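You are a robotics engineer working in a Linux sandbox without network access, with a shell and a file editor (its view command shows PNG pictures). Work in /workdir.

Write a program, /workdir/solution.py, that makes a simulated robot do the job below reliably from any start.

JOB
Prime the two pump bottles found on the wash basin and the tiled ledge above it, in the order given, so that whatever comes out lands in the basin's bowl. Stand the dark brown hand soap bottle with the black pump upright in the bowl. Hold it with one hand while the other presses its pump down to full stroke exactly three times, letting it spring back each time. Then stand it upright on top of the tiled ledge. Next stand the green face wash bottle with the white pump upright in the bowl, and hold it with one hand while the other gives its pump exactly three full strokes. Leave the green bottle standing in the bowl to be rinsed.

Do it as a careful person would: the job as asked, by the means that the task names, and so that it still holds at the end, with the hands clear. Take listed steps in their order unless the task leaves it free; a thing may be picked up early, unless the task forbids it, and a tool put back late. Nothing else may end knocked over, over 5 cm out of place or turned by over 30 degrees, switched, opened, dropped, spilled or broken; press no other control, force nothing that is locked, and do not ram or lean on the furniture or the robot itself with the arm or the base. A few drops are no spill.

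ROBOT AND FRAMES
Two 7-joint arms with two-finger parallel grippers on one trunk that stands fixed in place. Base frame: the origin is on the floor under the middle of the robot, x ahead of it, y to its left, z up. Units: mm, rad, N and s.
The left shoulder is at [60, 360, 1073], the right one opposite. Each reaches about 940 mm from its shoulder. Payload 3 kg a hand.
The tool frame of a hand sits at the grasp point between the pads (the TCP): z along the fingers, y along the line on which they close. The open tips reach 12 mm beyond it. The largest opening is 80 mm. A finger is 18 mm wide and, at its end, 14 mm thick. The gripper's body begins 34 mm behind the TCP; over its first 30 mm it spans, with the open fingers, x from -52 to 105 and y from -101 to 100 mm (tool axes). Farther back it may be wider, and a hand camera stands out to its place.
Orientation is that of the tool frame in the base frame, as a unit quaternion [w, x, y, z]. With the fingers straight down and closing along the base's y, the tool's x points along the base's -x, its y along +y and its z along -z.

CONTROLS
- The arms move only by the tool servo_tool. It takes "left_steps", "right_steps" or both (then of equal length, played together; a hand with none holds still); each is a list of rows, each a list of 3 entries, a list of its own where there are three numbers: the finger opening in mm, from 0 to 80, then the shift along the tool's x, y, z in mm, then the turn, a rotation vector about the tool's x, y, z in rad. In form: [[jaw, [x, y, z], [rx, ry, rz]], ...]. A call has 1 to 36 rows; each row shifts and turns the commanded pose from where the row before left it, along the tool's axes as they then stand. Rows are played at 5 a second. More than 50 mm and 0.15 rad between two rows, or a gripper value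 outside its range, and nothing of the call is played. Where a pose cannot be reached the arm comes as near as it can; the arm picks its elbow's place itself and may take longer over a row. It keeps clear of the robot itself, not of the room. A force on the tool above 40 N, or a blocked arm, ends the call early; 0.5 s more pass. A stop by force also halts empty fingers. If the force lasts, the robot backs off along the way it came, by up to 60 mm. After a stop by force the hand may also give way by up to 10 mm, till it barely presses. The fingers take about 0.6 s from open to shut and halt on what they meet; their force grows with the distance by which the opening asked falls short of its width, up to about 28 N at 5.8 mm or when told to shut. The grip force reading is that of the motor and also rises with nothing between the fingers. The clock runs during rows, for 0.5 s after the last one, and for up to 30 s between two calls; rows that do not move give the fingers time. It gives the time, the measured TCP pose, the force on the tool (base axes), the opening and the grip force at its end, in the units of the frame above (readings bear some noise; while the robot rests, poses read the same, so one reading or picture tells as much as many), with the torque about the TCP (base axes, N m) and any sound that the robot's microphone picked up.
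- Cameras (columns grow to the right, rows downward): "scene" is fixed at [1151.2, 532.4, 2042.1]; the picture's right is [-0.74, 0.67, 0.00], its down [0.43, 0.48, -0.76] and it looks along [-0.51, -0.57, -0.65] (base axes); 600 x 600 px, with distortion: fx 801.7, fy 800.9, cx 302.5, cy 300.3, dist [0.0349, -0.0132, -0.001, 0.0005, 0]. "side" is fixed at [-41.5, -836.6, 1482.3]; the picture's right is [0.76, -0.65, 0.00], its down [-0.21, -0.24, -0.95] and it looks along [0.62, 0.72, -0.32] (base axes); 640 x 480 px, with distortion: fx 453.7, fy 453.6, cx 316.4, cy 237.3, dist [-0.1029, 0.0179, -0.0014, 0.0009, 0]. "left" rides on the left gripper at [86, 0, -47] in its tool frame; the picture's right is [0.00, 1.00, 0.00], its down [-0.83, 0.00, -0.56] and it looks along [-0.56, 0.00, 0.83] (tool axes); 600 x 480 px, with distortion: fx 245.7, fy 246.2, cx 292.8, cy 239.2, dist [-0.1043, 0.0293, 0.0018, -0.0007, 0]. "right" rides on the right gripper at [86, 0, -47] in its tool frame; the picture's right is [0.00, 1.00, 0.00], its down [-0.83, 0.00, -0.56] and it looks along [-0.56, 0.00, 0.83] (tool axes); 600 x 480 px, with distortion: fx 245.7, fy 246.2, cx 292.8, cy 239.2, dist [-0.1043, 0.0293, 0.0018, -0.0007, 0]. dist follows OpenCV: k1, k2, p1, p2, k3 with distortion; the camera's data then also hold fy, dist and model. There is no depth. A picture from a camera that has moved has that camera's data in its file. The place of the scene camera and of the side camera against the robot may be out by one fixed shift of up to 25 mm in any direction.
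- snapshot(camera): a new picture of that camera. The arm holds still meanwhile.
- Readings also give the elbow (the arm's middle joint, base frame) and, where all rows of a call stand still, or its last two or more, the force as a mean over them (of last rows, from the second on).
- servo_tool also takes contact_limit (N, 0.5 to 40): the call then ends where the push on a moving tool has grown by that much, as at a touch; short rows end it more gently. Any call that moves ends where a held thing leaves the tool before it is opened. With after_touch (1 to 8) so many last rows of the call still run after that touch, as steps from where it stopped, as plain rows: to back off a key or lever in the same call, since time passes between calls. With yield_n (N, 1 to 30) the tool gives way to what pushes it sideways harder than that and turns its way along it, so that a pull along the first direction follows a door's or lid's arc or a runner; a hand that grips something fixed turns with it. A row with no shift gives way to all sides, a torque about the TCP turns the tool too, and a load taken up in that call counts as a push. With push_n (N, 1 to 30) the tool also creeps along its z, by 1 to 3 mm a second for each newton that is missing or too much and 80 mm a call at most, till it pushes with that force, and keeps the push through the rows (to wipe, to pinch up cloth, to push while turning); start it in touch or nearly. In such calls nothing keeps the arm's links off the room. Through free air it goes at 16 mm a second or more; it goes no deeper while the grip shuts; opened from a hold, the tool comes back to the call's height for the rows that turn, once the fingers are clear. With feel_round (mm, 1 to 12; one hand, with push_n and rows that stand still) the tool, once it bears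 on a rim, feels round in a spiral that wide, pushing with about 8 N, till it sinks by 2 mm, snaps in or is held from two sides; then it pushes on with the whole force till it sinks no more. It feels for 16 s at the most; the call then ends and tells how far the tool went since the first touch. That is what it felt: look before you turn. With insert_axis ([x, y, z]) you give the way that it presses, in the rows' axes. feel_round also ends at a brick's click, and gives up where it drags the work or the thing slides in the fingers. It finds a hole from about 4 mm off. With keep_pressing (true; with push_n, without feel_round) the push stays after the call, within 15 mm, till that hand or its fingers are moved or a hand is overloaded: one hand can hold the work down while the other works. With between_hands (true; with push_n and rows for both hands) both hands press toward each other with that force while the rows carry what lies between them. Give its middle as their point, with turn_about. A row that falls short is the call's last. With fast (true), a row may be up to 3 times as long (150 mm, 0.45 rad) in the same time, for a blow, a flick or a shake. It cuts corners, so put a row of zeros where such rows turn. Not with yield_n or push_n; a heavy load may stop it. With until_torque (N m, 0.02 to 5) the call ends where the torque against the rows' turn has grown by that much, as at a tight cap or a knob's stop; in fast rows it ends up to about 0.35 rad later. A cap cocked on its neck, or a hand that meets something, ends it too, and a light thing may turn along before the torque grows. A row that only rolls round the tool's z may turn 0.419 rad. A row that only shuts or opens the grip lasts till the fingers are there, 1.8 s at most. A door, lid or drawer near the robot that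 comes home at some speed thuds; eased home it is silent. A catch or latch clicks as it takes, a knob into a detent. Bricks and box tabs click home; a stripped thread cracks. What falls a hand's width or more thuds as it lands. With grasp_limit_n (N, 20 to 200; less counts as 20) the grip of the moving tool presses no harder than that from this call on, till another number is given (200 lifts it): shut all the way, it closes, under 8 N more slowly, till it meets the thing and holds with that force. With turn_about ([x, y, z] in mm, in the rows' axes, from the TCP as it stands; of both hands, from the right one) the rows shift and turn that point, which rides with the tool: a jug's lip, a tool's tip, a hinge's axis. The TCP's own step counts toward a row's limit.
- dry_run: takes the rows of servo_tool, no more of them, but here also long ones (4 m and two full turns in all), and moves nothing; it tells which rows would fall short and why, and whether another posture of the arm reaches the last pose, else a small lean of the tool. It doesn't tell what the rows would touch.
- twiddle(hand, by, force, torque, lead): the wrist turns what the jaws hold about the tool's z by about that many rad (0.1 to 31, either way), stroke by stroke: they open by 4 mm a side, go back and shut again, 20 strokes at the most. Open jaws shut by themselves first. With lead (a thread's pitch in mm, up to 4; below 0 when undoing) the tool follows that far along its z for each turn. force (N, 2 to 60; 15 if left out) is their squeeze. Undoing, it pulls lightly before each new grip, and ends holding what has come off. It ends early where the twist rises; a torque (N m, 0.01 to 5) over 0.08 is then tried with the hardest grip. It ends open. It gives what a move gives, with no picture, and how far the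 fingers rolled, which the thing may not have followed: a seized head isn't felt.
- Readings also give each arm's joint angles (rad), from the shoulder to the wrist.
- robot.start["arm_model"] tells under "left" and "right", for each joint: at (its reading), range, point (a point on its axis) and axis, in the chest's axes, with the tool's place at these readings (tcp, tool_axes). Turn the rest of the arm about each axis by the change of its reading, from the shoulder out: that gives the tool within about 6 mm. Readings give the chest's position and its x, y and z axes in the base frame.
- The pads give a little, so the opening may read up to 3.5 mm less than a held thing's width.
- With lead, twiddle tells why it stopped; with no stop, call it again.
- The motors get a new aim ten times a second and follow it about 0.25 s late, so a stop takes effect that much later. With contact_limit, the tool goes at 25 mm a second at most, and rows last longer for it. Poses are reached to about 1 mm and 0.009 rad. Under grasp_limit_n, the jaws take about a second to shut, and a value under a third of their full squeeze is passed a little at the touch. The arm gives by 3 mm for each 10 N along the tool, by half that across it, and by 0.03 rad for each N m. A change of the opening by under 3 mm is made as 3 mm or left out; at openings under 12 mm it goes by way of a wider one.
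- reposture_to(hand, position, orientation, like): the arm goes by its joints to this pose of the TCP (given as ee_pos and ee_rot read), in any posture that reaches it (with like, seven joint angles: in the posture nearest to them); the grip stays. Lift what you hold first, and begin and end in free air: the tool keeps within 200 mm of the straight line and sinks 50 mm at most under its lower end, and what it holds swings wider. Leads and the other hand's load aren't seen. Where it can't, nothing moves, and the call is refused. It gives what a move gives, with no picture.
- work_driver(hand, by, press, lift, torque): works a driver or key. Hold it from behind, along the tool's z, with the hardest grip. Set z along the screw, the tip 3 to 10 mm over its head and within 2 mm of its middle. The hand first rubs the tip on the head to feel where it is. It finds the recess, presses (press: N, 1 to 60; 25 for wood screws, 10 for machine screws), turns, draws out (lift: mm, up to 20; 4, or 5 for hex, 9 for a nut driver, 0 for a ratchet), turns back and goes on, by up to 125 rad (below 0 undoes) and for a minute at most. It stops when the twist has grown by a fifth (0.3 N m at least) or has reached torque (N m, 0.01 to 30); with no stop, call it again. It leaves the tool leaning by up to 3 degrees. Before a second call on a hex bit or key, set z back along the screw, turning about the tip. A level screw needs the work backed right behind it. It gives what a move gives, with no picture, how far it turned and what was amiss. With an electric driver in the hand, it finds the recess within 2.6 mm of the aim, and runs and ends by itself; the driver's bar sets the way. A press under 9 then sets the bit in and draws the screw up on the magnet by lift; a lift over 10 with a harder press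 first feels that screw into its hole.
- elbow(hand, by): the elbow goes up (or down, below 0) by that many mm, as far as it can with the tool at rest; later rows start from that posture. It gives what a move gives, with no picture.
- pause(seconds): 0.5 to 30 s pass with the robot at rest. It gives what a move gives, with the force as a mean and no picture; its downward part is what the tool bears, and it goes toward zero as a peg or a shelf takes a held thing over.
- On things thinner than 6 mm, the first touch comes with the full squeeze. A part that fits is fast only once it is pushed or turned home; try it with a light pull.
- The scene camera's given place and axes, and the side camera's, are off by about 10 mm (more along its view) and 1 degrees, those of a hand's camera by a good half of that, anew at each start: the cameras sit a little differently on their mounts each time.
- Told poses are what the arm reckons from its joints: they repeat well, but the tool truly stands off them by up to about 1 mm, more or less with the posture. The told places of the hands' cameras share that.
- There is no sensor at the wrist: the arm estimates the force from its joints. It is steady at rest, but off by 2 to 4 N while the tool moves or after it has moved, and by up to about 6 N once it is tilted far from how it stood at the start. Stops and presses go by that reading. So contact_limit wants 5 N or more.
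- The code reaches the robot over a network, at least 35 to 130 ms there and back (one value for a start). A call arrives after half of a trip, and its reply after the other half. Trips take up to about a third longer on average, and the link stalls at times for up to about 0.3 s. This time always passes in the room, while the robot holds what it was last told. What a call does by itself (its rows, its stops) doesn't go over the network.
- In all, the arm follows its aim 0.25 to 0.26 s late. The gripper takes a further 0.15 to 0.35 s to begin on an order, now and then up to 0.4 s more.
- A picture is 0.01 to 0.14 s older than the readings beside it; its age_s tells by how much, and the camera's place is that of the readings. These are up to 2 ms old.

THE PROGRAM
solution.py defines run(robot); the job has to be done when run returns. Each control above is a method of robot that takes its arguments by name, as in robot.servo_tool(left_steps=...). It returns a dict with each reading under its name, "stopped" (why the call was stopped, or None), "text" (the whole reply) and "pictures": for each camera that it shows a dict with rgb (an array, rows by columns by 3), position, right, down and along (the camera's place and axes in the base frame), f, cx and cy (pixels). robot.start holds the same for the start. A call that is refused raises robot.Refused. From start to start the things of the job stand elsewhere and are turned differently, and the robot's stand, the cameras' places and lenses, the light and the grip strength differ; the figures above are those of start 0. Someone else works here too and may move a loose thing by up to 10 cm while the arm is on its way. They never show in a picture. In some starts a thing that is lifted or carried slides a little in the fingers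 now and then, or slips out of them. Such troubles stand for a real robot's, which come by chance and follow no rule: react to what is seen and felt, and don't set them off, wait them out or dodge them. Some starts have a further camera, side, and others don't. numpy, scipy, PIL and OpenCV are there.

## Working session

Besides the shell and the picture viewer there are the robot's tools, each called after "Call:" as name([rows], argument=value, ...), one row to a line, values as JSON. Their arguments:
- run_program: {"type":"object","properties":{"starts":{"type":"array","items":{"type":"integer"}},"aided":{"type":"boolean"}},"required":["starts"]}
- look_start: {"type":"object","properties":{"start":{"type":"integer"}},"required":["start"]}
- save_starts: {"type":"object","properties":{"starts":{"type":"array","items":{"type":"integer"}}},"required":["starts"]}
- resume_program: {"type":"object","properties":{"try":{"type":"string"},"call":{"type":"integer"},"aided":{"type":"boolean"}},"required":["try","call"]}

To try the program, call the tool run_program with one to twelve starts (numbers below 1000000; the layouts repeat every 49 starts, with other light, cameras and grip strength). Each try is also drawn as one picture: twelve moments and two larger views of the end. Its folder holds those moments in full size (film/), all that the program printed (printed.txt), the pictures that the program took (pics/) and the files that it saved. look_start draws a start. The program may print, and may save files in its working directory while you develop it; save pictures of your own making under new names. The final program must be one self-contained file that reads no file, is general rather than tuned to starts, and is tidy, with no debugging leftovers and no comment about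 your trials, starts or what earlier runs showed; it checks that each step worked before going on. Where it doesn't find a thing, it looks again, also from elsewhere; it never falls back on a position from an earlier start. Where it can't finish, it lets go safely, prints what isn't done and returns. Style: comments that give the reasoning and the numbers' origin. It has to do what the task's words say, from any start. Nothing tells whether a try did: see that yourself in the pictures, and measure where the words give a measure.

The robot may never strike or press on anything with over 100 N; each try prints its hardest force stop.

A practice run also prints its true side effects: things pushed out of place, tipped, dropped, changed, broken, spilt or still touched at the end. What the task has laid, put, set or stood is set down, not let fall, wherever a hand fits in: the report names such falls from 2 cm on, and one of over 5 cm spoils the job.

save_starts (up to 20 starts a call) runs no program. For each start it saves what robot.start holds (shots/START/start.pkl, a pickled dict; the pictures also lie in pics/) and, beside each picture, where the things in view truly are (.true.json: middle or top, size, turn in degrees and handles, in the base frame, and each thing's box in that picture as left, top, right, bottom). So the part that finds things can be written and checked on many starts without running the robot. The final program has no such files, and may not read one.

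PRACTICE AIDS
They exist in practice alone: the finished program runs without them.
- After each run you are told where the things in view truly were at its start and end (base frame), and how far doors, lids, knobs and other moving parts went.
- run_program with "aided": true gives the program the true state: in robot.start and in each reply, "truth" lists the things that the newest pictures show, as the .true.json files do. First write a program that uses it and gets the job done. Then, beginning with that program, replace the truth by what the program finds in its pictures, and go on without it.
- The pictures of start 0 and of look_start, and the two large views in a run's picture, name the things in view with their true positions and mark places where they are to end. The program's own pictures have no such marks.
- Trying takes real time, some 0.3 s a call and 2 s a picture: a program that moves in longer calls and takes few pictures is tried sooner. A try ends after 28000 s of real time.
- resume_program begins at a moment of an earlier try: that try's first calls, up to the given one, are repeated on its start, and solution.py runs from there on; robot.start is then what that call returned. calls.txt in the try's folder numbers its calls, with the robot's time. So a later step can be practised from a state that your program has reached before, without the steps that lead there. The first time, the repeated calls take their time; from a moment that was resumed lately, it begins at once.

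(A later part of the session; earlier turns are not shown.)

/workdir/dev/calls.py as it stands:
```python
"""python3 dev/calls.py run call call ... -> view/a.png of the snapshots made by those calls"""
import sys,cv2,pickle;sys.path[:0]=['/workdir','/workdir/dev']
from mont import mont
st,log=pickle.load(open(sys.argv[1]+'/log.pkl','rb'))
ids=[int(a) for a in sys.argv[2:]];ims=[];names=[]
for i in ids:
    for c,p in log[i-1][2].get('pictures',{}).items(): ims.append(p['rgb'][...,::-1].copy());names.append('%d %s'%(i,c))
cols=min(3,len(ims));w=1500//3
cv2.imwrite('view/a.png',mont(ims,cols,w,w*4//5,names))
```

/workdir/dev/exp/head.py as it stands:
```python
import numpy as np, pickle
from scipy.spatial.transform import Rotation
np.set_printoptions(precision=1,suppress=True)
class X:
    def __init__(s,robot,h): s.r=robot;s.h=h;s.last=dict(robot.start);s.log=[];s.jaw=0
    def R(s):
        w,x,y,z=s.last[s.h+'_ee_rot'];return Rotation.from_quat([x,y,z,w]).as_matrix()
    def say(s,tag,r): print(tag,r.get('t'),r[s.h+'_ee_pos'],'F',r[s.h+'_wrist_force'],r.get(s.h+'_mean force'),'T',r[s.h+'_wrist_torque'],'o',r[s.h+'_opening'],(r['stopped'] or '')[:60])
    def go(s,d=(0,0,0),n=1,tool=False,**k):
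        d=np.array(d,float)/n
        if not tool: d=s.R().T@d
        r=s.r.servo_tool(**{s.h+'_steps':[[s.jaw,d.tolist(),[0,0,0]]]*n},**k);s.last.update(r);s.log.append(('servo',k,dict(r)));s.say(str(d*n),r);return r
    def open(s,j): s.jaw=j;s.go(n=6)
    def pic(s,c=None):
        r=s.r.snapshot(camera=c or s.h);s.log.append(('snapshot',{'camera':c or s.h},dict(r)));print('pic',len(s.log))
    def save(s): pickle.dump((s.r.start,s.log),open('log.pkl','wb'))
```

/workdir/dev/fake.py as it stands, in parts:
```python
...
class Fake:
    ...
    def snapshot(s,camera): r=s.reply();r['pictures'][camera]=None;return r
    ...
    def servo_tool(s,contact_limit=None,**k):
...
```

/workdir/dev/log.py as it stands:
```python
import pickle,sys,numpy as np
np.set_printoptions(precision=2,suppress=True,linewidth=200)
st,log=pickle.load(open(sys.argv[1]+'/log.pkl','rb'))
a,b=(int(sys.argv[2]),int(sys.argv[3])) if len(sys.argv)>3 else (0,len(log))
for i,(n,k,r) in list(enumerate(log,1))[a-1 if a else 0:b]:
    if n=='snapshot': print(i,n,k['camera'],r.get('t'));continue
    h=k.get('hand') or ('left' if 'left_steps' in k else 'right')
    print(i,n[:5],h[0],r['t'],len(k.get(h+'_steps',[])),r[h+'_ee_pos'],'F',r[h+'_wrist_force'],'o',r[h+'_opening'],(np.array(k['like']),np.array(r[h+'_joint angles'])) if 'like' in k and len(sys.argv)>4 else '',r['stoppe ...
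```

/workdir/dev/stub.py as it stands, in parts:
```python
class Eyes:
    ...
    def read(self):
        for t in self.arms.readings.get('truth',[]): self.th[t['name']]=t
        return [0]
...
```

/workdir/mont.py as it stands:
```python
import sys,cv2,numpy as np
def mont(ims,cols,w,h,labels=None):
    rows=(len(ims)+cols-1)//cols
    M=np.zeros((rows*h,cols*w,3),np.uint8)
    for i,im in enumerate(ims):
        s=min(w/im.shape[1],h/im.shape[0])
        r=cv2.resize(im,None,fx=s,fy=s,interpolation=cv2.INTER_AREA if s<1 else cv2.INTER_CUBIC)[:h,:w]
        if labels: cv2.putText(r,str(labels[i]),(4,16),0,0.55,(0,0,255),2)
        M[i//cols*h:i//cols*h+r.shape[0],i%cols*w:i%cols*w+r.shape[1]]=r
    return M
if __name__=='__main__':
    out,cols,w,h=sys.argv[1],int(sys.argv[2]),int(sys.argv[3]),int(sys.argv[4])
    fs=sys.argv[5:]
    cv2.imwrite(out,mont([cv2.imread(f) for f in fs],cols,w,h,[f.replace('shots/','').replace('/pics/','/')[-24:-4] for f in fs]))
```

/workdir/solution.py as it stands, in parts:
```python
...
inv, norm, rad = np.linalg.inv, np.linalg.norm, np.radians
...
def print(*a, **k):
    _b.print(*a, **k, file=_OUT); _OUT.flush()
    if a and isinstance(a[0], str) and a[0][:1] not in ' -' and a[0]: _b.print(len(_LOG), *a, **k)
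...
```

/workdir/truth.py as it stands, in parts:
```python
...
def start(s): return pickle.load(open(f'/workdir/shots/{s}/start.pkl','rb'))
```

```bash
cd /workdir; python3 dev/log.py runs/032_start225 20 43 | cut -c1-150; python3 dev/calls.py runs/032_start225 33 39 41
```

```text
20 snapshot side None
21 servo l 49.9 4 [574.0, 17.1, 1042.7] F [0.6, 1.9, 0.7] o 58.0  
22 snapshot left None
23 servo l 51.2 3 [605.2, 63.6, 1022.6] F [0.9, -1.4, 0.4] o 58.0  
24 snapshot left None
25 servo l 52.8 4 [621.9, 85.1, 1013.5] F [0.5, 1.7, 0.6] o 58.0  
26 servo l 55.4 6 [621.8, 85.6, 1013.4] F [1.9, 2.1, -0.3] o 27.4  
27 servo l 57.5 6 [621.8, 85.6, 1013.4] F [2.1, 2.2, -0.3] o 40.4  
28 servo l 61.1 15 [622.0, 85.4, 1029.3] F [0.5, 1.1, -1.5] o 40.3  
29 servo l 63.2 6 [622.1, 85.4, 1029.2] F [1.1, 0.2, 0.9] o 23.3  
30 servo l 67.6 19 [621.4, 85.1, 1053.6] F [2.5, 2.3, -2.0] o 23.3  
31 servo l 71.0 14 [415.6, 157.9, 1079.4] F [2.7, -0.2, -0.6] o 23.3  
32 servo l 72.3 4 [409.3, 197.6, 1050.3] F [0.8, 1.2, -2.6] o 23.3  
33 snapshot left None
34 servo l 75.8 14 [410.2, 198.6, 938.7] F [1.2, 2.9, -0.3] o 23.3  
35 servo l 77.9 8 [409.3, 198.6, 939.7] F [2.4, 1.6, -0.8] o 23.3  
36 servo l 81.0 15 [408.8, 198.2, 917.0] F [1.6, 1.8, -1.1] o 23.3  stopped in row 13 (left hand): the force on the tool changed by as much as was ask
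37 servo l 83.2 6 [409.0, 198.2, 916.5] F [1.0, 2.0, 0.9] o 58.3  
38 servo l 86.0 11 [394.3, 158.3, 920.2] F [2.1, 3.9, -0.5] o 58.3  
39 snapshot left None
40 servo l 87.8 6 [381.9, 123.5, 928.5] F [1.5, 1.5, -2.5] o 58.3  
41 snapshot left None
42 servo l 89.4 5 [313.1, 132.8, 993.9] F [1.6, 2.5, -2.8] o 58.3  
43 servo l 92.9 11 [411.5, 323.1, 1163.1] F [-0.9, 0.4, -3.6] o 80.0  
```

View /workdir/view/a.png

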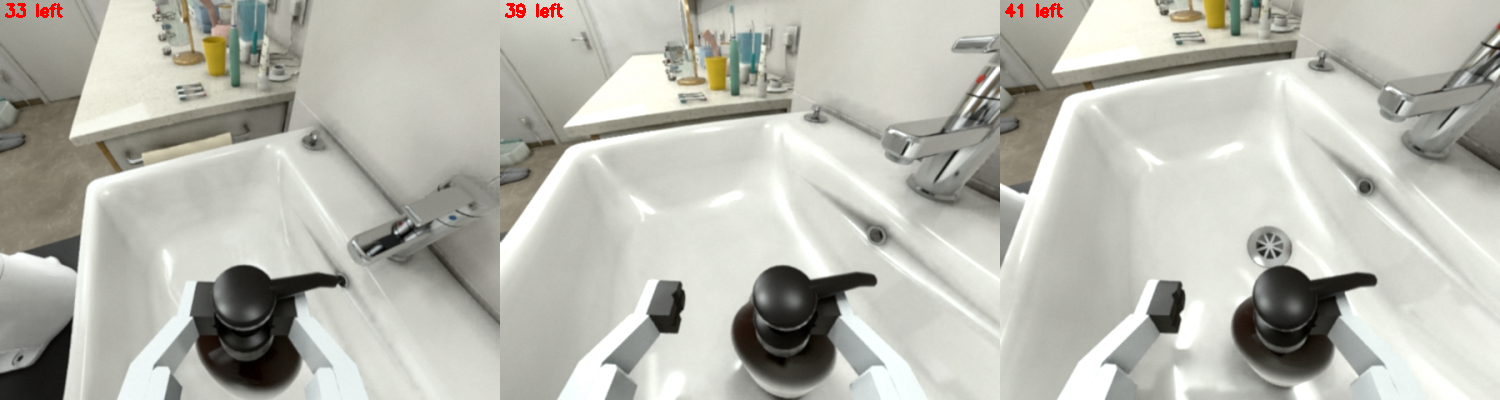

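```bash
cd /workdir && cat > dev/exp/rel3_body.py <<'EOF'
def run(robot):
    h = [h for h in ('left', 'right') if 15 < robot.start[h + '_opening'] < 35][0]
    x = X(robot, h); R = x.R(); fwd = R[:, 2] * (1, 1, 0); fwd /= np.linalg.norm(fwd); side = np.cross((0, 0, 1), fwd)
    F = np.c_[fwd, side, (0, 0, 1)]; p0 = np.array(robot.start[h + '_ee_pos'])
    def say(tag, r):
        th = {t['name']: t for t in r.get('truth', [])}; p = np.array(x.last[h + '_ee_pos']); out = []
        for n in ('hand soap', 'face wash'):
            b, q = th.get(n + ' bottle'), th.get(n + ' pump')
            if b and np.linalg.norm(b['centre'] - p0) < 220 and tag == 'pic':
                out += [(b['centre'] - p0) @ F, 'tilt', b.get('tilt'), 'pump', q and q.get('now')]
        print(tag[:4], (p - p0) @ F, 'o', x.last[h + '_opening'], 'Fz', x.last[h + '_wrist_force'][2], *out, 'STOP' if r.get('stopped') else '')
    x.say = say
    def pic():
        r = robot.snapshot(camera=h); x.log.append(('snapshot', {'camera': h}, dict(r), dict(x.last))); say('pic', r)
    def level(to):
        R = x.R(); a = np.arcsin(-R[2, 2]) - np.radians(to); v = R.T @ (-side) * a; n = int(abs(a) / 0.05) + 1
        r = robot.servo_tool(**{h + '_steps': [[x.jaw, [0, 0, 0], (v / n).tolist()]] * n}); x.last.update(r); say('level', r)
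    if LEVEL is not None: level(LEVEL)
    x.go((0, 0, -55), 22, contact_limit=8); pic()
    x.go((0, 0, -PRESS), 2)
    x.open(JAW); pic()
    x.go((0, 0, -SINK), 5, contact_limit=12)
    x.open(58); pic()
    x.go((0, 0, -85), 8, tool=True); pic()
    x.save()
EOF
mk(){ cat dev/exp/head.py dev/exp/rel3_body.py > solution.py; echo "LEVEL, PRESS, JAW, SINK = $1" >> solution.py; }; declare -f mk > dev/exp/mk.sh; mk "6, 2.5, 38, 15"
```

```text
(no output)
```

Call:
resume_program(try="032_start225", call=34, aided=true)

```text
start 225: the program ran to its end; ended at 90 s after 11 calls; force stops 0; side effects: hand soap pump is still touched; picture: runs/033_start225/film.png
truly, at the start (base frame, mm): hand soap bottle middle [622.0, 87.0, 949.0], turned 128.0 degrees; wash basin bowl top [410.0, 205.0, 766.0], turned -180.0 degrees; hand soap pump middle [628.0, 84.0, 1041.0], slid to -0.0 (shut 0.0, open 11.0); tiled ledge top [800.0, -150.0, 1195.0], turned -180.0 degrees; face wash bottle middle [733.0, 351.0, 1261.0], turned -150.0 degrees; face wash pump middle [730.0, 356.0, 1349.0], slid to -0.0 (shut 0.0, open 11.0); deodorant cap middle [782.0, -398.0, 1306.0], turned -120.0 degrees; deodorant stick middle [782.0, -398.0, 1245.0], turned -120.0 degrees; body oil cap middle [778.0, -458.0, 1311.0], turned -120.0 degrees; body oil bottle middle [778.0, -458.0, 1248.0], turned -120.0 degrees; serum bottle middle [822.0, -376.0, 1265.0], turned -120.0 degrees; serum cap middle [822.0, -376.0, 1348.0], turned -120.0 degrees; hair paste cap middle [782.0, -515.0, 1270.0], turned -120.0 degrees; black basket middle [824.0, -452.0, 1242.0], turned 180.0 degrees; perfume cap middle [824.0, -478.0, 1341.0], turned -120.0 degrees; perfume bottle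 middle [824.0, -478.0, 1261.0], turned -120.0 degrees
truly, at the end (base frame, mm): hand soap bottle middle [410.0, 115.0, 844.0], turned 141.0 degrees; wash basin bowl top [410.0, 205.0, 766.0], turned -180.0 degrees; hand soap pump middle [405.0, 116.0, 936.0], slid to -0.0 (shut 0.0, open 11.0); tiled ledge top [800.0, -150.0, 1195.0], turned -180.0 degrees; face wash bottle middle [733.0, 351.0, 1261.0], turned -150.0 degrees; face wash pump middle [730.0, 356.0, 1349.0], slid to -0.0 (shut 0.0, open 11.0); basin tap lever middle [630.0, 217.0, 1009.0], turned to -0.0 degrees (shut 0.0, open 24.0); basin tap collar middle [648.0, 217.0, 989.0], turned to 0.0 degrees (shut -45.0, open 45.0); basin plug middle [650.0, 450.0, 893.0], turned -180.0 degrees
truly, parts that move: hand soap pump slides from 0 (shut) to 11 (open) mm: -0 at the start, -0 to 0.5 on the way, -0 at the end; face wash pump slides from 0 (shut) to 11 (open) mm: -0 at the start, -0 to -0 on the way, -0 at the end; basin tap lever turns from 0 (shut) to 24 (open) degrees: -0 at the start, -0 to -0 on the way, -0 at the end; basin tap collar turns from -45 (shut) to 45 (open) degrees: 0 at the start, 0 to 0 on the way, 0 at the end
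leve [ 0.6 -0.2  0.4] o 23.3 Fz -2.1 
[-54 [  0.5  -0.7 -21.7] o 23.3 Fz 4.1 STOP
pic [  0.5  -0.7 -21.7] o 23.3 Fz 4.1 [   0.7   -4.  -101.6] tilt 2 pump 0.1 
[-2. [  0.4  -0.4 -22.1] o 23.3 Fz 7.9 
[0.  [  0.3  -0.5 -21.9] o 38.3 Fz -0.5 
pic [  0.3  -0.5 -21.9] o 38.3 Fz -0.5 [   3.1  -10.6 -101.6] tilt 2 pump -0.0 
[-14 [  0.9  -1.1 -22.4] o 38.4 Fz 2.7 STOP
[0.  [  0.7   0.5 -23.1] o 58.5 Fz 1.5 
pic [  0.7   0.5 -23.1] o 58.5 Fz 1.5 [   3.6  -17.8 -102.6] tilt 1 pump -0.0 
[  0 [-84.2  -0.2 -14.2] o 58.4 Fz -2.1 
pic [-84.2  -0.2 -14.2] o 58.4 Fz -2.1 [-79.6 -28.9 -94.6] tilt 8 pump -0.0
```

```bash
cd /workdir && python3 - <<'EOF'
s=open('dev/exp/rel3_body.py').read()
a=s.index("    if LEVEL is not None")
s=s[:a]+'''    if LEVEL is not None: level(LEVEL)
    v = x.R().T @ fwd * np.radians(ROLL)
    r = robot.servo_tool(**{h + '_steps': [[x.jaw, [0, 0, 0], (v / 2).tolist()]] * 2}); x.last.update(r)
    x.go((0, 0, -55), 22, contact_limit=8)
    x.go((0, 0, -PRESS), 2); pic()
    x.jaw = JAW; x.go((0, 0, -SINK), 6); pic()
    x.go((0, 0, -12), 5, contact_limit=12)
    x.open(58); pic()
    x.go((0, 0, -85), 8, tool=True); pic()
    x.save()
'''
open('dev/exp/rel4_body.py','w').write(s)
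EOF
cat dev/exp/head.py dev/exp/rel4_body.py > solution.py; echo "LEVEL, ROLL, PRESS, JAW, SINK = 6, -4, 2.5, 36, 3" >> solution.py
```

```text
(no output)
```

Call:
resume_program(try="032_start225", call=34, aided=true)

```text
start 225: the program ran to its end; ended at 91 s after 12 calls; force stops 0; side effects: hand soap pump is still touched; picture: runs/034_start225/film.png
truly, at the start (base frame, mm): hand soap bottle middle [622.0, 87.0, 949.0], turned 128.0 degrees; wash basin bowl top [410.0, 205.0, 766.0], turned -180.0 degrees; hand soap pump middle [628.0, 84.0, 1041.0], slid to -0.0 (shut 0.0, open 11.0); tiled ledge top [800.0, -150.0, 1195.0], turned -180.0 degrees; face wash bottle middle [733.0, 351.0, 1261.0], turned -150.0 degrees; face wash pump middle [730.0, 356.0, 1349.0], slid to -0.0 (shut 0.0, open 11.0); deodorant cap middle [782.0, -398.0, 1306.0], turned -120.0 degrees; deodorant stick middle [782.0, -398.0, 1245.0], turned -120.0 degrees; body oil cap middle [778.0, -458.0, 1311.0], turned -120.0 degrees; body oil bottle middle [778.0, -458.0, 1248.0], turned -120.0 degrees; serum bottle middle [822.0, -376.0, 1265.0], turned -120.0 degrees; serum cap middle [822.0, -376.0, 1348.0], turned -120.0 degrees; hair paste cap middle [782.0, -515.0, 1270.0], turned -120.0 degrees; black basket middle [824.0, -452.0, 1242.0], turned 180.0 degrees; perfume cap middle [824.0, -478.0, 1341.0], turned -120.0 degrees; perfume bottle middle [824.0, -478.0, 1261.0], turned -120.0 degrees
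truly, at the end (base frame, mm): hand soap bottle middle [408.0, 112.0, 845.0], turned 144.0 degrees; wash basin bowl top [410.0, 205.0, 766.0], turned -180.0 degrees; hand soap pump middle [403.0, 114.0, 937.0], slid to -0.0 (shut 0.0, open 11.0); tiled ledge top [800.0, -150.0, 1195.0], turned -180.0 degrees; face wash bottle middle [733.0, 351.0, 1261.0], turned -150.0 degrees; face wash pump middle [730.0, 356.0, 1349.0], slid to -0.0 (shut 0.0, open 11.0); basin tap lever middle [630.0, 217.0, 1009.0], turned to -0.0 degrees (shut 0.0, open 24.0); basin tap collar middle [648.0, 217.0, 989.0], turned to 0.0 degrees (shut -45.0, open 45.0); basin plug middle [650.0, 450.0, 893.0], turned -180.0 degrees
truly, parts that move: hand soap pump slides from 0 (shut) to 11 (open) mm: -0 at the start, -0 to 0.5 on the way, -0 at the end; face wash pump slides from 0 (shut) to 11 (open) mm: -0 at the start, -0 to -0 on the way, -0 at the end; basin tap lever turns from 0 (shut) to 24 (open) degrees: -0 at the start, -0 to -0 on the way, -0 at the end; basin tap collar turns from -45 (shut) to 45 (open) degrees: 0 at the start, 0 to 0 on the way, 0 at the end
leve [ 0.6 -0.2  0.4] o 23.3 Fz -2.1 
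[-54 [  0.9  -0.2 -20.2] o 23.3 Fz 0.9 STOP
[-2. [  0.7   0.1 -20.7] o 23.3 Fz 7.5 
pic [  0.7   0.1 -20.7] o 23.3 Fz 7.5 [  1.5  -9.  -99.6] tilt 6 pump 0.5 
[-3. [  0.3  -1.5 -23.1] o 36.6 Fz 12.1 
pic [  0.3  -1.5 -23.1] o 36.6 Fz 12.1 [   0.6  -12.5 -100.6] tilt 3 pump 0.1 
[-11 [  0.   -1.6 -23. ] o 36.5 Fz 5.5 STOP
[0.  [  0.9  -0.3 -24.2] o 58.5 Fz -0.4 
pic [  0.9  -0.3 -24.2] o 58.5 Fz -0.4 [   1.5  -20.7 -101.6] tilt 2 pump -0.0 
[  0 [-83.8   0.3 -15.6] o 58.5 Fz -0.3 
pic [-83.8   0.3 -15.6] o 58.5 Fz -0.3 [-83.1 -28.  -93.6] tilt 7 pump -0.0
```

```bash
cd /workdir; cat dev/exp/head.py dev/exp/rel4_body.py > solution.py; echo "LEVEL, ROLL, PRESS, JAW, SINK = 0, 0, 1, 38, 0.001" >> solution.py
```

```text
(no output)
```

Call:
resume_program(try="032_start225", call=34, aided=true)

```text
start 225: the program ran to its end; ended at 91 s after 12 calls; force stops 0; side effects: none; picture: runs/035_start225/film.png
truly, at the start (base frame, mm): hand soap bottle middle [622.0, 87.0, 949.0], turned 128.0 degrees; wash basin bowl top [410.0, 205.0, 766.0], turned -180.0 degrees; hand soap pump middle [628.0, 84.0, 1041.0], slid to -0.0 (shut 0.0, open 11.0); tiled ledge top [800.0, -150.0, 1195.0], turned -180.0 degrees; face wash bottle middle [733.0, 351.0, 1261.0], turned -150.0 degrees; face wash pump middle [730.0, 356.0, 1349.0], slid to -0.0 (shut 0.0, open 11.0); deodorant cap middle [782.0, -398.0, 1306.0], turned -120.0 degrees; deodorant stick middle [782.0, -398.0, 1245.0], turned -120.0 degrees; body oil cap middle [778.0, -458.0, 1311.0], turned -120.0 degrees; body oil bottle middle [778.0, -458.0, 1248.0], turned -120.0 degrees; serum bottle middle [822.0, -376.0, 1265.0], turned -120.0 degrees; serum cap middle [822.0, -376.0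, 1348.0], turned -120.0 degrees; hair paste cap middle [782.0, -515.0, 1270.0], turned -120.0 degrees; black basket middle [824.0, -452.0, 1242.0], turned 180.0 degrees; perfume cap middle [824.0, -478.0, 1341.0], turned -120.0 degrees; perfume bottle middle [824.0, -478.0, 1261.0], turned -120.0 degrees
truly, at the end (base frame, mm): hand soap bottle middle [429.0, 198.0, 836.0], turned 130.0 degrees; wash basin bowl top [410.0, 205.0, 766.0], turned -180.0 degrees; hand soap pump middle [435.0, 195.0, 928.0], slid to -0.0 (shut 0.0, open 11.0); tiled ledge top [800.0, -150.0, 1195.0], turned -180.0 degrees; face wash bottle middle [733.0, 351.0, 1261.0], turned -150.0 degrees; face wash pump middle [730.0, 356.0, 1349.0], slid to -0.0 (shut 0.0, open 11.0); basin tap lever middle [630.0, 217.0, 1009.0], turned to -0.0 degrees (shut 0.0, open 24.0); basin tap collar middle [648.0, 217.0, 989.0], turned to 0.0 degrees (shut -45.0, open 45.0); basin plug middle [650.0, 450.0, 893.0], turned -180.0 degrees
truly, parts that move: hand soap pump slides from 0 (shut) to 11 (open) mm: -0 at the start, -0 to 0.5 on the way, -0 at the end; face wash pump slides from 0 (shut) to 11 (open) mm: -0 at the start, -0 to -0 on the way, -0 at the end; basin tap lever turns from 0 (shut) to 24 (open) degrees: -0 at the start, -0 to -0 on the way, -0 at the end; basin tap collar turns from -45 (shut) to 45 (open) degrees: 0 at the start, 0 to 0 on the way, 0 at the end
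leve [ 0.5  0.1 -0.1] o 23.3 Fz -0.5 
[-55 [  0.5  -0.1 -21.6] o 23.3 Fz 2.1 STOP
[-1. [  0.5  -0.1 -22. ] o 23.3 Fz 4.8 
pic [  0.5  -0.1 -22. ] o 23.3 Fz 4.8 [   9.2   -4.1 -100.6] tilt 5 pump 0.5 
[-0. [  0.4  -0.1 -22.4] o 38.3 Fz 1.9 
pic [  0.4  -0.1 -22.4] o 38.3 Fz 1.9 [   5.3  -10.8 -101.6] tilt 3 pump -0.0 
[-12 [  0.3  -0.9 -23.2] o 38.4 Fz 4.9 STOP
[0.  [  0.8  -0.  -23.6] o 58.4 Fz -0.4 
pic [  0.8  -0.  -23.6] o 58.4 Fz -0.4 [   5.8  -18.1 -102.6] tilt 0 pump -0.0 
[  0 [-19.2   3.1 -11.4] o 58.4 Fz 1.6 STOP
pic [-19.2   3.1 -11.4] o 58.4 Fz 1.6 [   5.8  -18.1 -102.6] tilt 0 pump -0.0
```

```bash
cd /workdir
python3 - <<'EOF'
s=open('dev/exp/rel3_body.py').read()
a=s.index("    if LEVEL is not None")
s=s[:a]+'''    pic()
    x.go((0, 0, -55), 22, contact_limit=8)
    x.open(38); x.go((0, 0, -18), 5, contact_limit=12); pic()
    x.open(58); x.go((0, 0, -15), 5, contact_limit=12); pic()
    x.go((0, 0, -85), 8, tool=True); pic()
    x.save()
'''
open('dev/exp/rel5_body.py','w').write(s)
EOF
cat dev/exp/head.py dev/exp/rel5_body.py > solution.py; python3 dev/log.py runs/019_start225 101 108 | cut -c1-120
```

```text
101 servo r 206.4 4 [382.7, 254.5, 900.0] F [-0.6, 0.5, -1.7] o 57.8  
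102 servo r 208.6 6 [382.5, 254.6, 899.8] F [-1.1, 0.4, -1.8] o 28.3  
103 servo r 210.1 5 [382.1, 254.7, 938.9] F [0.2, 0.7, -5.4] o 23.5  
104 servo r 210.9 1 [382.4, 254.9, 939.3] F [0.3, 0.6, -5.2] o 23.5  
105 servo r 211.7 1 [383.0, 254.3, 940.2] F [-0.1, 0.8, -5.1] o 23.5  
106 servo r 214.4 23 [382.7, 254.8, 919.4] F [0.5, 0.6, -4.6] o 23.5  stopped in row 11 (right hand): the force on the t
107 servo r 216.6 6 [382.7, 254.9, 918.9] F [0.6, 0.6, -4.3] o 38.5  
108 servo r 217.9 5 [383.5, 256.1, 918.2] F [0.3, 2.5, -0.8] o 38.6  stopped in row 4 (right hand): the force on the too
```

Call:
resume_program(try="019_start225", call=105, aided=true)

```text
start 225: the program ran to its end; ended at 224 s after 10 calls; force stops 0; side effects: none; picture: runs/036_start225/film.png
truly, at the start (base frame, mm): hand soap bottle middle [622.0, 87.0, 949.0], turned 128.0 degrees; wash basin bowl top [410.0, 205.0, 766.0], turned -180.0 degrees; hand soap pump middle [628.0, 84.0, 1041.0], slid to -0.0 (shut 0.0, open 11.0); tiled ledge top [800.0, -150.0, 1195.0], turned -180.0 degrees; face wash bottle middle [733.0, 351.0, 1261.0], turned -150.0 degrees; face wash pump middle [730.0, 356.0, 1349.0], slid to -0.0 (shut 0.0, open 11.0); deodorant cap middle [782.0, -398.0, 1306.0], turned -120.0 degrees; deodorant stick middle [782.0, -398.0, 1245.0], turned -120.0 degrees; body oil cap middle [778.0, -458.0, 1311.0], turned -120.0 degrees; body oil bottle middle [778.0, -458.0, 1248.0], turned -120.0 degrees; serum bottle middle [822.0, -376.0, 1265.0], turned -120.0 degrees; serum cap middle [822.0, -376.0, 1348.0], turned -120.0 degrees; hair paste cap middle [782.0, -515.0, 1270.0], turned -120.0 degrees; black basket middle [824.0, -452.0, 1242.0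], turned 180.0 degrees; perfume cap middle [824.0, -478.0, 1341.0], turned -120.0 degrees; perfume bottle middle [824.0, -478.0, 1261.0], turned -120.0 degrees
truly, at the end (base frame, mm): hand soap bottle middle [389.0, 262.0, 836.0], turned -164.0 degrees; wash basin bowl top [410.0, 205.0, 766.0], turned -180.0 degrees; hand soap pump middle [393.0, 266.0, 928.0], slid to -0.0 (shut 0.0, open 11.0); tiled ledge top [800.0, -150.0, 1195.0], turned -180.0 degrees; face wash bottle middle [733.0, 351.0, 1261.0], turned -150.0 degrees; face wash pump middle [730.0, 356.0, 1349.0], slid to -0.0 (shut 0.0, open 11.0); basin tap lever middle [630.0, 217.0, 1009.0], turned to -0.0 degrees (shut 0.0, open 24.0); basin tap collar middle [648.0, 217.0, 989.0], turned to 0.0 degrees (shut -45.0, open 45.0); basin plug middle [650.0, 450.0, 893.0], turned -180.0 degrees
truly, parts that move: hand soap pump slides from 0 (shut) to 11 (open) mm: -0 at the start, -0 to 11 on the way, -0 at the end; face wash pump slides from 0 (shut) to 11 (open) mm: -0 at the start, -0 to -0 on the way, -0 at the end; basin tap lever turns from 0 (shut) to 24 (open) degrees: -0 at the start, -0 to -0 on the way, -0 at the end; basin tap collar turns from -45 (shut) to 45 (open) degrees: 0 at the start, 0 to 0 on the way, 0 at the end; full flush key slides from 0 (shut) to 5 (open) mm: -0 at the start, -0 to -0 on the way, -0 at the end
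pic [0. 0. 0.] o 23.5 Fz -5.1 [  2.3  -2.  -82.2] tilt 2 pump -0.0 
[51. [  0.5  -0.5 -21.2] o 23.5 Fz -0.2 STOP
[0.  [  0.3  -0.3 -21.7] o 38.5 Fz -2.4 
[16. [  0.6  -0.6 -22.3] o 38.5 Fz 0.1 STOP
pic [  0.6  -0.6 -22.3] o 38.5 Fz 0.1 [   5.8   -8.1 -104.2] tilt 0 pump -0.0 
[0.  [  0.7  -0.6 -22.1] o 57.5 Fz -1.2 
[14. [  0.3  -0.3 -37.5] o 57.5 Fz -1.1 
pic [  0.3  -0.3 -37.5] o 57.5 Fz -1.1 [   5.8   -8.1 -104.2] tilt 0 pump -0.0 
[  0 [-79.2   0.6  -7.8] o 57.5 Fz -2.6 
pic [-79.2   0.6  -7.8] o 57.5 Fz -2.6 [   5.8   -8.1 -104.2] tilt 0 pump -0.0
```

```bash
cd /workdir
python3 - <<'EOF'
s=open('dev/exp/rel3_body.py').read()
a=s.index("    if LEVEL is not None")
s=s[:a]+'''    x.go((0, 0, -55), 22, contact_limit=8); z0 = p0[2] - 40
    sink = lambda: x.go((0, 0, z0 - x.last[h + '_ee_pos'][2]), 5, contact_limit=12)
    x.open(38); sink()
    x.open(58); sink(); pic()
    for mm in FWD:
        x.go((0, 0, mm), 5, tool=True, contact_limit=8); pic()
    sink(); pic()
    x.go((0, 0, -100), 16, tool=True); pic()
    x.save()
'''
open('dev/exp/rel6_body.py','w').write(s)
EOF
cat dev/exp/head.py dev/exp/rel6_body.py > solution.py; echo "FWD = (10, 8)" >> solution.py
```

```text
(no output)
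```

Call:
resume_program(try="032_start225", call=34, aided=true)

```text
start 225: the program ran to its end; ended at 94 s after 14 calls; force stops 0; side effects: hand soap pump is still touched; picture: runs/037_start225/film.png
truly, at the start (base frame, mm): hand soap bottle middle [622.0, 87.0, 949.0], turned 128.0 degrees; wash basin bowl top [410.0, 205.0, 766.0], turned -180.0 degrees; hand soap pump middle [628.0, 84.0, 1041.0], slid to -0.0 (shut 0.0, open 11.0); tiled ledge top [800.0, -150.0, 1195.0], turned -180.0 degrees; face wash bottle middle [733.0, 351.0, 1261.0], turned -150.0 degrees; face wash pump middle [730.0, 356.0, 1349.0], slid to -0.0 (shut 0.0, open 11.0); deodorant cap middle [782.0, -398.0, 1306.0], turned -120.0 degrees; deodorant stick middle [782.0, -398.0, 1245.0], turned -120.0 degrees; body oil cap middle [778.0, -458.0, 1311.0], turned -120.0 degrees; body oil bottle middle [778.0, -458.0, 1248.0], turned -120.0 degrees; serum bottle middle [822.0, -376.0, 1265.0], turned -120.0 degrees; serum cap middle [822.0, -376.0, 1348.0], turned -120.0 degrees; hair paste cap middle [782.0, -515.0, 1270.0], turned -120.0 degrees; black basket middle [824.0, -452.0, 1242.0], turned 180.0 degrees; perfume cap middle [824.0, -478.0, 1341.0], turned -120.0 degrees; perfume bottle middle [824.0, -478.0, 1261.0], turned -120.0 degrees
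truly, at the end (base frame, mm): hand soap bottle middle [408.0, 122.0, 850.0], turned 148.0 degrees; wash basin bowl top [410.0, 205.0, 766.0], turned -180.0 degrees; hand soap pump middle [400.0, 121.0, 942.0], slid to -0.0 (shut 0.0, open 11.0); tiled ledge top [800.0, -150.0, 1195.0], turned -180.0 degrees; face wash bottle middle [733.0, 351.0, 1261.0], turned -150.0 degrees; face wash pump middle [730.0, 356.0, 1349.0], slid to -0.0 (shut 0.0, open 11.0); basin tap lever middle [630.0, 217.0, 1009.0], turned to -0.0 degrees (shut 0.0, open 24.0); basin tap collar middle [648.0, 217.0, 989.0], turned to 0.0 degrees (shut -45.0, open 45.0); basin plug middle [650.0, 450.0, 893.0], turned -180.0 degrees
truly, parts that move: hand soap pump slides from 0 (shut) to 11 (open) mm: -0 at the start, -0 to -0 on the way, -0 at the end; face wash pump slides from 0 (shut) to 11 (open) mm: -0 at the start, -0 to -0 on the way, -0 at the end; basin tap lever turns from 0 (shut) to 24 (open) degrees: -0 at the start, -0 to -0 on the way, -0 at the end; basin tap collar turns from -45 (shut) to 45 (open) degrees: 0 at the start, 0 to 0 on the way, 0 at the end
[-51 [  0.2  -0.2 -20.7] o 23.3 Fz 3.1 STOP
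[0.  [ -0.2  -0.2 -21.6] o 38.3 Fz -0.5 
[-17 [  0.5  -0.8 -21.7] o 38.4 Fz 4.6 STOP
[0.  [  0.3   0.2 -22.9] o 58.3 Fz 0.0 
[-16 [ -0.    0.6 -39.9] o 58.4 Fz -0.8 
pic [ -0.    0.6 -39.9] o 58.4 Fz -0.8 [ -24.1  -11.9 -100.6] tilt 6 pump -0.0 
[ 0. [  9.8   0.2 -42.9] o 58.4 Fz 2.6 
pic [  9.8   0.2 -42.9] o 58.4 Fz 2.6 [-20.  -11.5 -99.6] tilt 9 pump -0.0 
[0.  [ 17.4   0.2 -45.8] o 58.4 Fz -0.3 
pic [ 17.4   0.2 -45.8] o 58.4 Fz -0.3 [-14.9 -10.7 -98.6] tilt 13 pump -0.0 
[ 5. [ 16.8   0.4 -39.8] o 58.4 Fz 1.0 
pic [ 16.8   0.4 -39.8] o 58.4 Fz 1.0 [-16.8 -11.4 -99.6] tilt 12 pump -0.0 
[    [-75.8   0.1  -7.2] o 58.3 Fz -2.9 
pic [-75.8   0.1  -7.2] o 58.3 Fz -2.9 [-74.1 -23.7 -88.6] tilt 8 pump -0.0
```

```bash
cd /workdir
python3 - <<'EOF'
s=open('dev/exp/rel3_body.py').read()
a=s.index("    if LEVEL is not None")
s=s[:a]+'''    x.go((0, 0, -55), 22, contact_limit=8); z0 = p0[2] - 40
    sink = lambda d=0: x.go((0, 0, z0 - d - x.last[h + '_ee_pos'][2]), 7, contact_limit=12)['stopped']
    x.open(38); sink()
    x.open(58); blocked = sink(DEEP); pic()
    for mm in FWD:
        if blocked and x.last[h + '_ee_pos'][2] > z0 + 5:
            x.go((0, 0, mm), 5, tool=True, contact_limit=8); pic()
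            blocked = sink(DEEP); pic()
    x.go((0, 0, -45), 8, tool=True); pic()
    x.go((0, 0, -55), 8, tool=True); pic()
    x.save()
'''
open('dev/exp/rel7_body.py','w').write(s)
EOF
cat dev/exp/head.py dev/exp/rel7_body.py > solution.py; echo "FWD, DEEP = (12, 8), 10" >> solution.py
```

```text
(no output)
```

Call:
resume_program(try="032_start225", call=34, aided=true)

```text
start 225: the program ran to its end; ended at 90 s after 10 calls; force stops 0; side effects: none; picture: runs/038_start225/film.png
truly, at the start (base frame, mm): hand soap bottle middle [622.0, 87.0, 949.0], turned 128.0 degrees; wash basin bowl top [410.0, 205.0, 766.0], turned -180.0 degrees; hand soap pump middle [628.0, 84.0, 1041.0], slid to -0.0 (shut 0.0, open 11.0); tiled ledge top [800.0, -150.0, 1195.0], turned -180.0 degrees; face wash bottle middle [733.0, 351.0, 1261.0], turned -150.0 degrees; face wash pump middle [730.0, 356.0, 1349.0], slid to -0.0 (shut 0.0, open 11.0); deodorant cap middle [782.0, -398.0, 1306.0], turned -120.0 degrees; deodorant stick middle [782.0, -398.0, 1245.0], turned -120.0 degrees; body oil cap middle [778.0, -458.0, 1311.0], turned -120.0 degrees; body oil bottle middle [778.0, -458.0, 1248.0], turned -120.0 degrees; serum bottle middle [822.0, -376.0, 1265.0], turned -120.0 degrees; serum cap middle [822.0, -376.0, 1348.0], turned -120.0 degrees; hair paste cap middle [782.0, -515.0, 1270.0], turned -120.0 degrees; black basket middle [824.0, -452.0, 1242.0], turned 180.0 degrees; perfume cap middle [824.0, -478.0, 1341.0], turned -120.0 degrees; perfume bottle middle [824.0, -478.0, 1261.0], turned -120.0 degrees
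truly, at the end (base frame, mm): hand soap bottle middle [410.0, 164.0, 836.0], turned 154.0 degrees; wash basin bowl top [410.0, 205.0, 766.0], turned -180.0 degrees; hand soap pump middle [416.0, 164.0, 928.0], slid to -0.0 (shut 0.0, open 11.0); tiled ledge top [800.0, -150.0, 1195.0], turned -180.0 degrees; face wash bottle middle [733.0, 351.0, 1261.0], turned -150.0 degrees; face wash pump middle [730.0, 356.0, 1349.0], slid to -0.0 (shut 0.0, open 11.0); basin tap lever middle [630.0, 217.0, 1009.0], turned to -0.0 degrees (shut 0.0, open 24.0); basin tap collar middle [648.0, 217.0, 989.0], turned to 0.0 degrees (shut -45.0, open 45.0); basin plug middle [650.0, 450.0, 893.0], turned -180.0 degrees
truly, parts that move: hand soap pump slides from 0 (shut) to 11 (open) mm: -0 at the start, -0 to -0 on the way, -0 at the end; face wash pump slides from 0 (shut) to 11 (open) mm: -0 at the start, -0 to -0 on the way, -0 at the end; basin tap lever turns from 0 (shut) to 24 (open) degrees: -0 at the start, -0 to -0 on the way, -0 at the end; basin tap collar turns from -45 (shut) to 45 (open) degrees: 0 at the start, 0 to 0 on the way, 0 at the end
[-51 [  0.2  -0.2 -20.7] o 23.3 Fz 3.1 STOP
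[0.  [ -0.2  -0.2 -21.6] o 38.3 Fz -0.5 
[-17 [  0.2  -1.4 -22.2] o 38.4 Fz 2.4 STOP
[0.  [  0.3   0.1 -22.9] o 58.3 Fz 1.7 
[-25 [ -0.2   0.2 -49.2] o 58.4 Fz 1.3 
pic [ -0.2   0.2 -49.2] o 58.4 Fz 1.3 [ -24.4  -11.  -100.6] tilt 7 pump -0.0 
[  0 [-42.7  -0.1 -34.3] o 58.4 Fz 1.1 
pic [-42.7  -0.1 -34.3] o 58.4 Fz 1.1 [ -32.6  -11.8 -102.6] tilt 0 pump -0.0 
[  0 [-93.5  -0.2 -15.8] o 58.4 Fz 1.1 
pic [-93.5  -0.2 -15.8] o 58.4 Fz 1.1 [ -32.6  -11.8 -102.6] tilt 0 pump -0.0
```

Call:
resume_program(try="025_start258", call=107, aided=true)

```text
start 258: the program ran to its end; ended at 240 s after 14 calls; force stops 0; side effects: hand soap pump is still touched; picture: runs/039_start258/film.png
truly, at the start (base frame, mm): hand soap bottle middle [647.0, -15.0, 949.0], turned -13.0 degrees; wash basin bowl top [410.0, 155.0, 766.0], turned 180.0 degrees; hand soap pump middle [641.0, -17.0, 1041.0], slid to -0.0 (shut 0.0, open 11.0); tiled ledge top [800.0, -200.0, 1195.0], turned 180.0 degrees; face wash bottle middle [766.0, -69.0, 1261.0], turned -72.0 degrees; face wash pump middle [761.0, -71.0, 1349.0], slid to -0.0 (shut 0.0, open 11.0)
truly, at the end (base frame, mm): hand soap bottle middle [693.0, 305.0, 1279.0], turned -45.0 degrees; wash basin bowl top [410.0, 155.0, 766.0], turned 180.0 degrees; hand soap pump middle [720.0, 301.0, 1366.0], slid to -0.0 (shut 0.0, open 11.0); tiled ledge top [800.0, -200.0, 1195.0], turned 180.0 degrees; face wash bottle middle [766.0, -69.0, 1261.0], turned -72.0 degrees; face wash pump middle [761.0, -71.0, 1349.0], slid to -0.0 (shut 0.0, open 11.0); empty plaster box middle [771.0, 508.0, 1222.0], turned -110.0 degrees; basin tap lever middle [630.0, 167.0, 1009.0], turned to -0.0 degrees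 (shut 0.0, open 24.0); basin tap collar middle [648.0, 167.0, 989.0], turned to 0.0 degrees (shut -45.0, open 45.0); nose spray cap middle [846.0, -114.0, 1277.0], turned -125.0 degrees
truly, parts that move: hand soap pump slides from 0 (shut) to 11 (open) mm: -0 at the start, -0 to -0 on the way, -0 at the end; face wash pump slides from 0 (shut) to 11 (open) mm: -0 at the start, -0 to -0 on the way, -0 at the end; basin tap lever turns from 0 (shut) to 24 (open) degrees: -0 at the start, -0 to -0 on the way, -0 at the end; basin tap collar turns from -45 (shut) to 45 (open) degrees: 0 at the start, 0 to 0 on the way, 0 at the end
[-51 [  0.6   0.4 -21.2] o 23.2 Fz 1.4 STOP
[0.  [  0.7   0.6 -21.3] o 38.2 Fz 1.5 
[-17 [  0.3   0.6 -21.3] o 38.2 Fz 2.9 STOP
[0.  [  0.1   0.5 -21.6] o 58.2 Fz 2.5 
[-26 [  0.5   0.8 -22.5] o 58.2 Fz 2.2 STOP
pic [  0.5   0.8 -22.5] o 58.2 Fz 2.2 [ -12.7   13.4 -100.9] tilt 15 pump -0.0 
[ 0. [ 11.6   0.3 -26.5] o 58.2 Fz 1.9 
pic [ 11.6   0.3 -26.5] o 58.2 Fz 1.9 [ -9.5  13.5 -99.9] tilt 18 pump -0.0 
[-22 [ 11.1   0.5 -49.7] o 58.2 Fz 2.4 
pic [ 11.1   0.5 -49.7] o 58.2 Fz 2.4 [ -18.1   13.6 -100.9] tilt 11 pump -0.0 
[  0 [-30.4   0.3 -34.7] o 58.2 Fz 1.2 
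pic [-30.4   0.3 -34.7] o 58.2 Fz 1.2 [ -42.    20.9 -101.9] tilt 4 pump -0.0 
[  0 [-82.7   0.1 -16.3] o 58.2 Fz 0.0 
pic [-82.7   0.1 -16.3] o 58.2 Fz 0.0 [-108.7   43.5  -89.9] tilt 21 pump -0.0
```

```bash
cd /workdir
python3 - <<'EOF'
s=open('dev/exp/rel3_body.py').read()
a=s.index("    if LEVEL is not None")
s=s[:a]+'''    x.go((0, 0, -55), 22, contact_limit=8); z0 = p0[2] - 40
    z = lambda: x.last[h + '_ee_pos'][2]
    sink = lambda d=0: x.go((0, 0, z0 - d - z()), 7, contact_limit=12)['stopped']
    x.open(38); sink()
    for mm in FWD:
        if z() > z0 + 8:
            x.go((0, 0, mm), 5, tool=True, contact_limit=8)
            sink(); pic()
    x.open(58); sink(DEEP); pic()
    x.go((0, 0, -45), 8, tool=True); pic()
    x.go((0, 0, -55), 8, tool=True); pic()
    x.save()
'''
open('dev/exp/rel8_body.py','w').write(s)
EOF
cat dev/exp/head.py dev/exp/rel8_body.py > solution.py; echo "FWD, DEEP = (12, 6), 10" >> solution.py
```

```text
(no output)
```

Call:
resume_program(try="025_start258", call=107, aided=true)

```text
start 258: the program ran to its end; ended at 243 s after 16 calls; force stops 0; side effects: hand soap is still touched; hand soap pump is still touched; picture: runs/040_start258/film.png
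truly, at the start (base frame, mm): hand soap bottle middle [647.0, -15.0, 949.0], turned -13.0 degrees; wash basin bowl top [410.0, 155.0, 766.0], turned 180.0 degrees; hand soap pump middle [641.0, -17.0, 1041.0], slid to -0.0 (shut 0.0, open 11.0); tiled ledge top [800.0, -200.0, 1195.0], turned 180.0 degrees; face wash bottle middle [766.0, -69.0, 1261.0], turned -72.0 degrees; face wash pump middle [761.0, -71.0, 1349.0], slid to -0.0 (shut 0.0, open 11.0)
truly, at the end (base frame, mm): hand soap bottle middle [717.0, 312.0, 1298.0], turned -38.0 degrees; wash basin bowl top [410.0, 155.0, 766.0], turned 180.0 degrees; hand soap pump middle [725.0, 330.0, 1387.0], slid to -0.0 (shut 0.0, open 11.0); tiled ledge top [800.0, -200.0, 1195.0], turned 180.0 degrees; face wash bottle middle [766.0, -69.0, 1261.0], turned -72.0 degrees; face wash pump middle [761.0, -71.0, 1349.0], slid to -0.0 (shut 0.0, open 11.0); empty plaster box middle [771.0, 508.0, 1222.0], turned -110.0 degrees; basin tap lever middle [630.0, 167.0, 1009.0], turned to -0.0 degrees (shut 0.0, open 24.0); basin tap collar middle [648.0, 167.0, 989.0], turned to 0.0 degrees (shut -45.0, open 45.0)
truly, parts that move: hand soap pump slides from 0 (shut) to 11 (open) mm: -0 at the start, -0 to -0 on the way, -0 at the end; face wash pump slides from 0 (shut) to 11 (open) mm: -0 at the start, -0 to -0 on the way, -0 at the end; basin tap lever turns from 0 (shut) to 24 (open) degrees: -0 at the start, -0 to -0 on the way, -0 at the end; basin tap collar turns from -45 (shut) to 45 (open) degrees: 0 at the start, 0 to 0 on the way, 0 at the end
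[-51 [  0.6   0.4 -21.2] o 23.2 Fz 1.4 STOP
[0.  [  0.7   0.6 -21.3] o 38.2 Fz 1.5 
[-17 [  0.3   0.6 -21.3] o 38.2 Fz 2.9 STOP
[ 0. [ 11.3   1.3 -23.7] o 38.2 Fz 8.9 
[-15 [ 11.6   1.1 -23.8] o 38.2 Fz 4.4 STOP
pic [ 11.6   1.1 -23.8] o 38.2 Fz 4.4 [ -7.5   7.8 -99.9] tilt 18 pump -0.0 
[0.  [ 17.2   0.8 -25. ] o 38.2 Fz 5.1 
[-14 [ 17.7   0.9 -25.1] o 38.2 Fz 4.9 STOP
pic [ 17.7   0.9 -25.1] o 38.2 Fz 4.9 [ -5.3   7.6 -99.9] tilt 20 pump -0.0 
[0.  [ 16.8   0.5 -25.5] o 58.2 Fz 5.0 
[-23 [ 18.    1.5 -25.8] o 58.2 Fz 4.6 STOP
pic [ 18.    1.5 -25.8] o 58.2 Fz 4.6 [ -5.4  13.9 -99.9] tilt 21 pump -0.0 
[  0 [-24.5   0.6 -11.3] o 58.2 Fz -0.3 
pic [-24.5   0.6 -11.3] o 58.2 Fz -0.3 [-40.8  23.4 -89.9] tilt 14 pump -0.0 
[  0 [-76.3   0.8   7.8] o 58.2 Fz -1.7 
pic [-76.3   0.8   7.8] o 58.2 Fz -1.7 [-92.4  24.9 -70.9] tilt 14 pump -0.0
```

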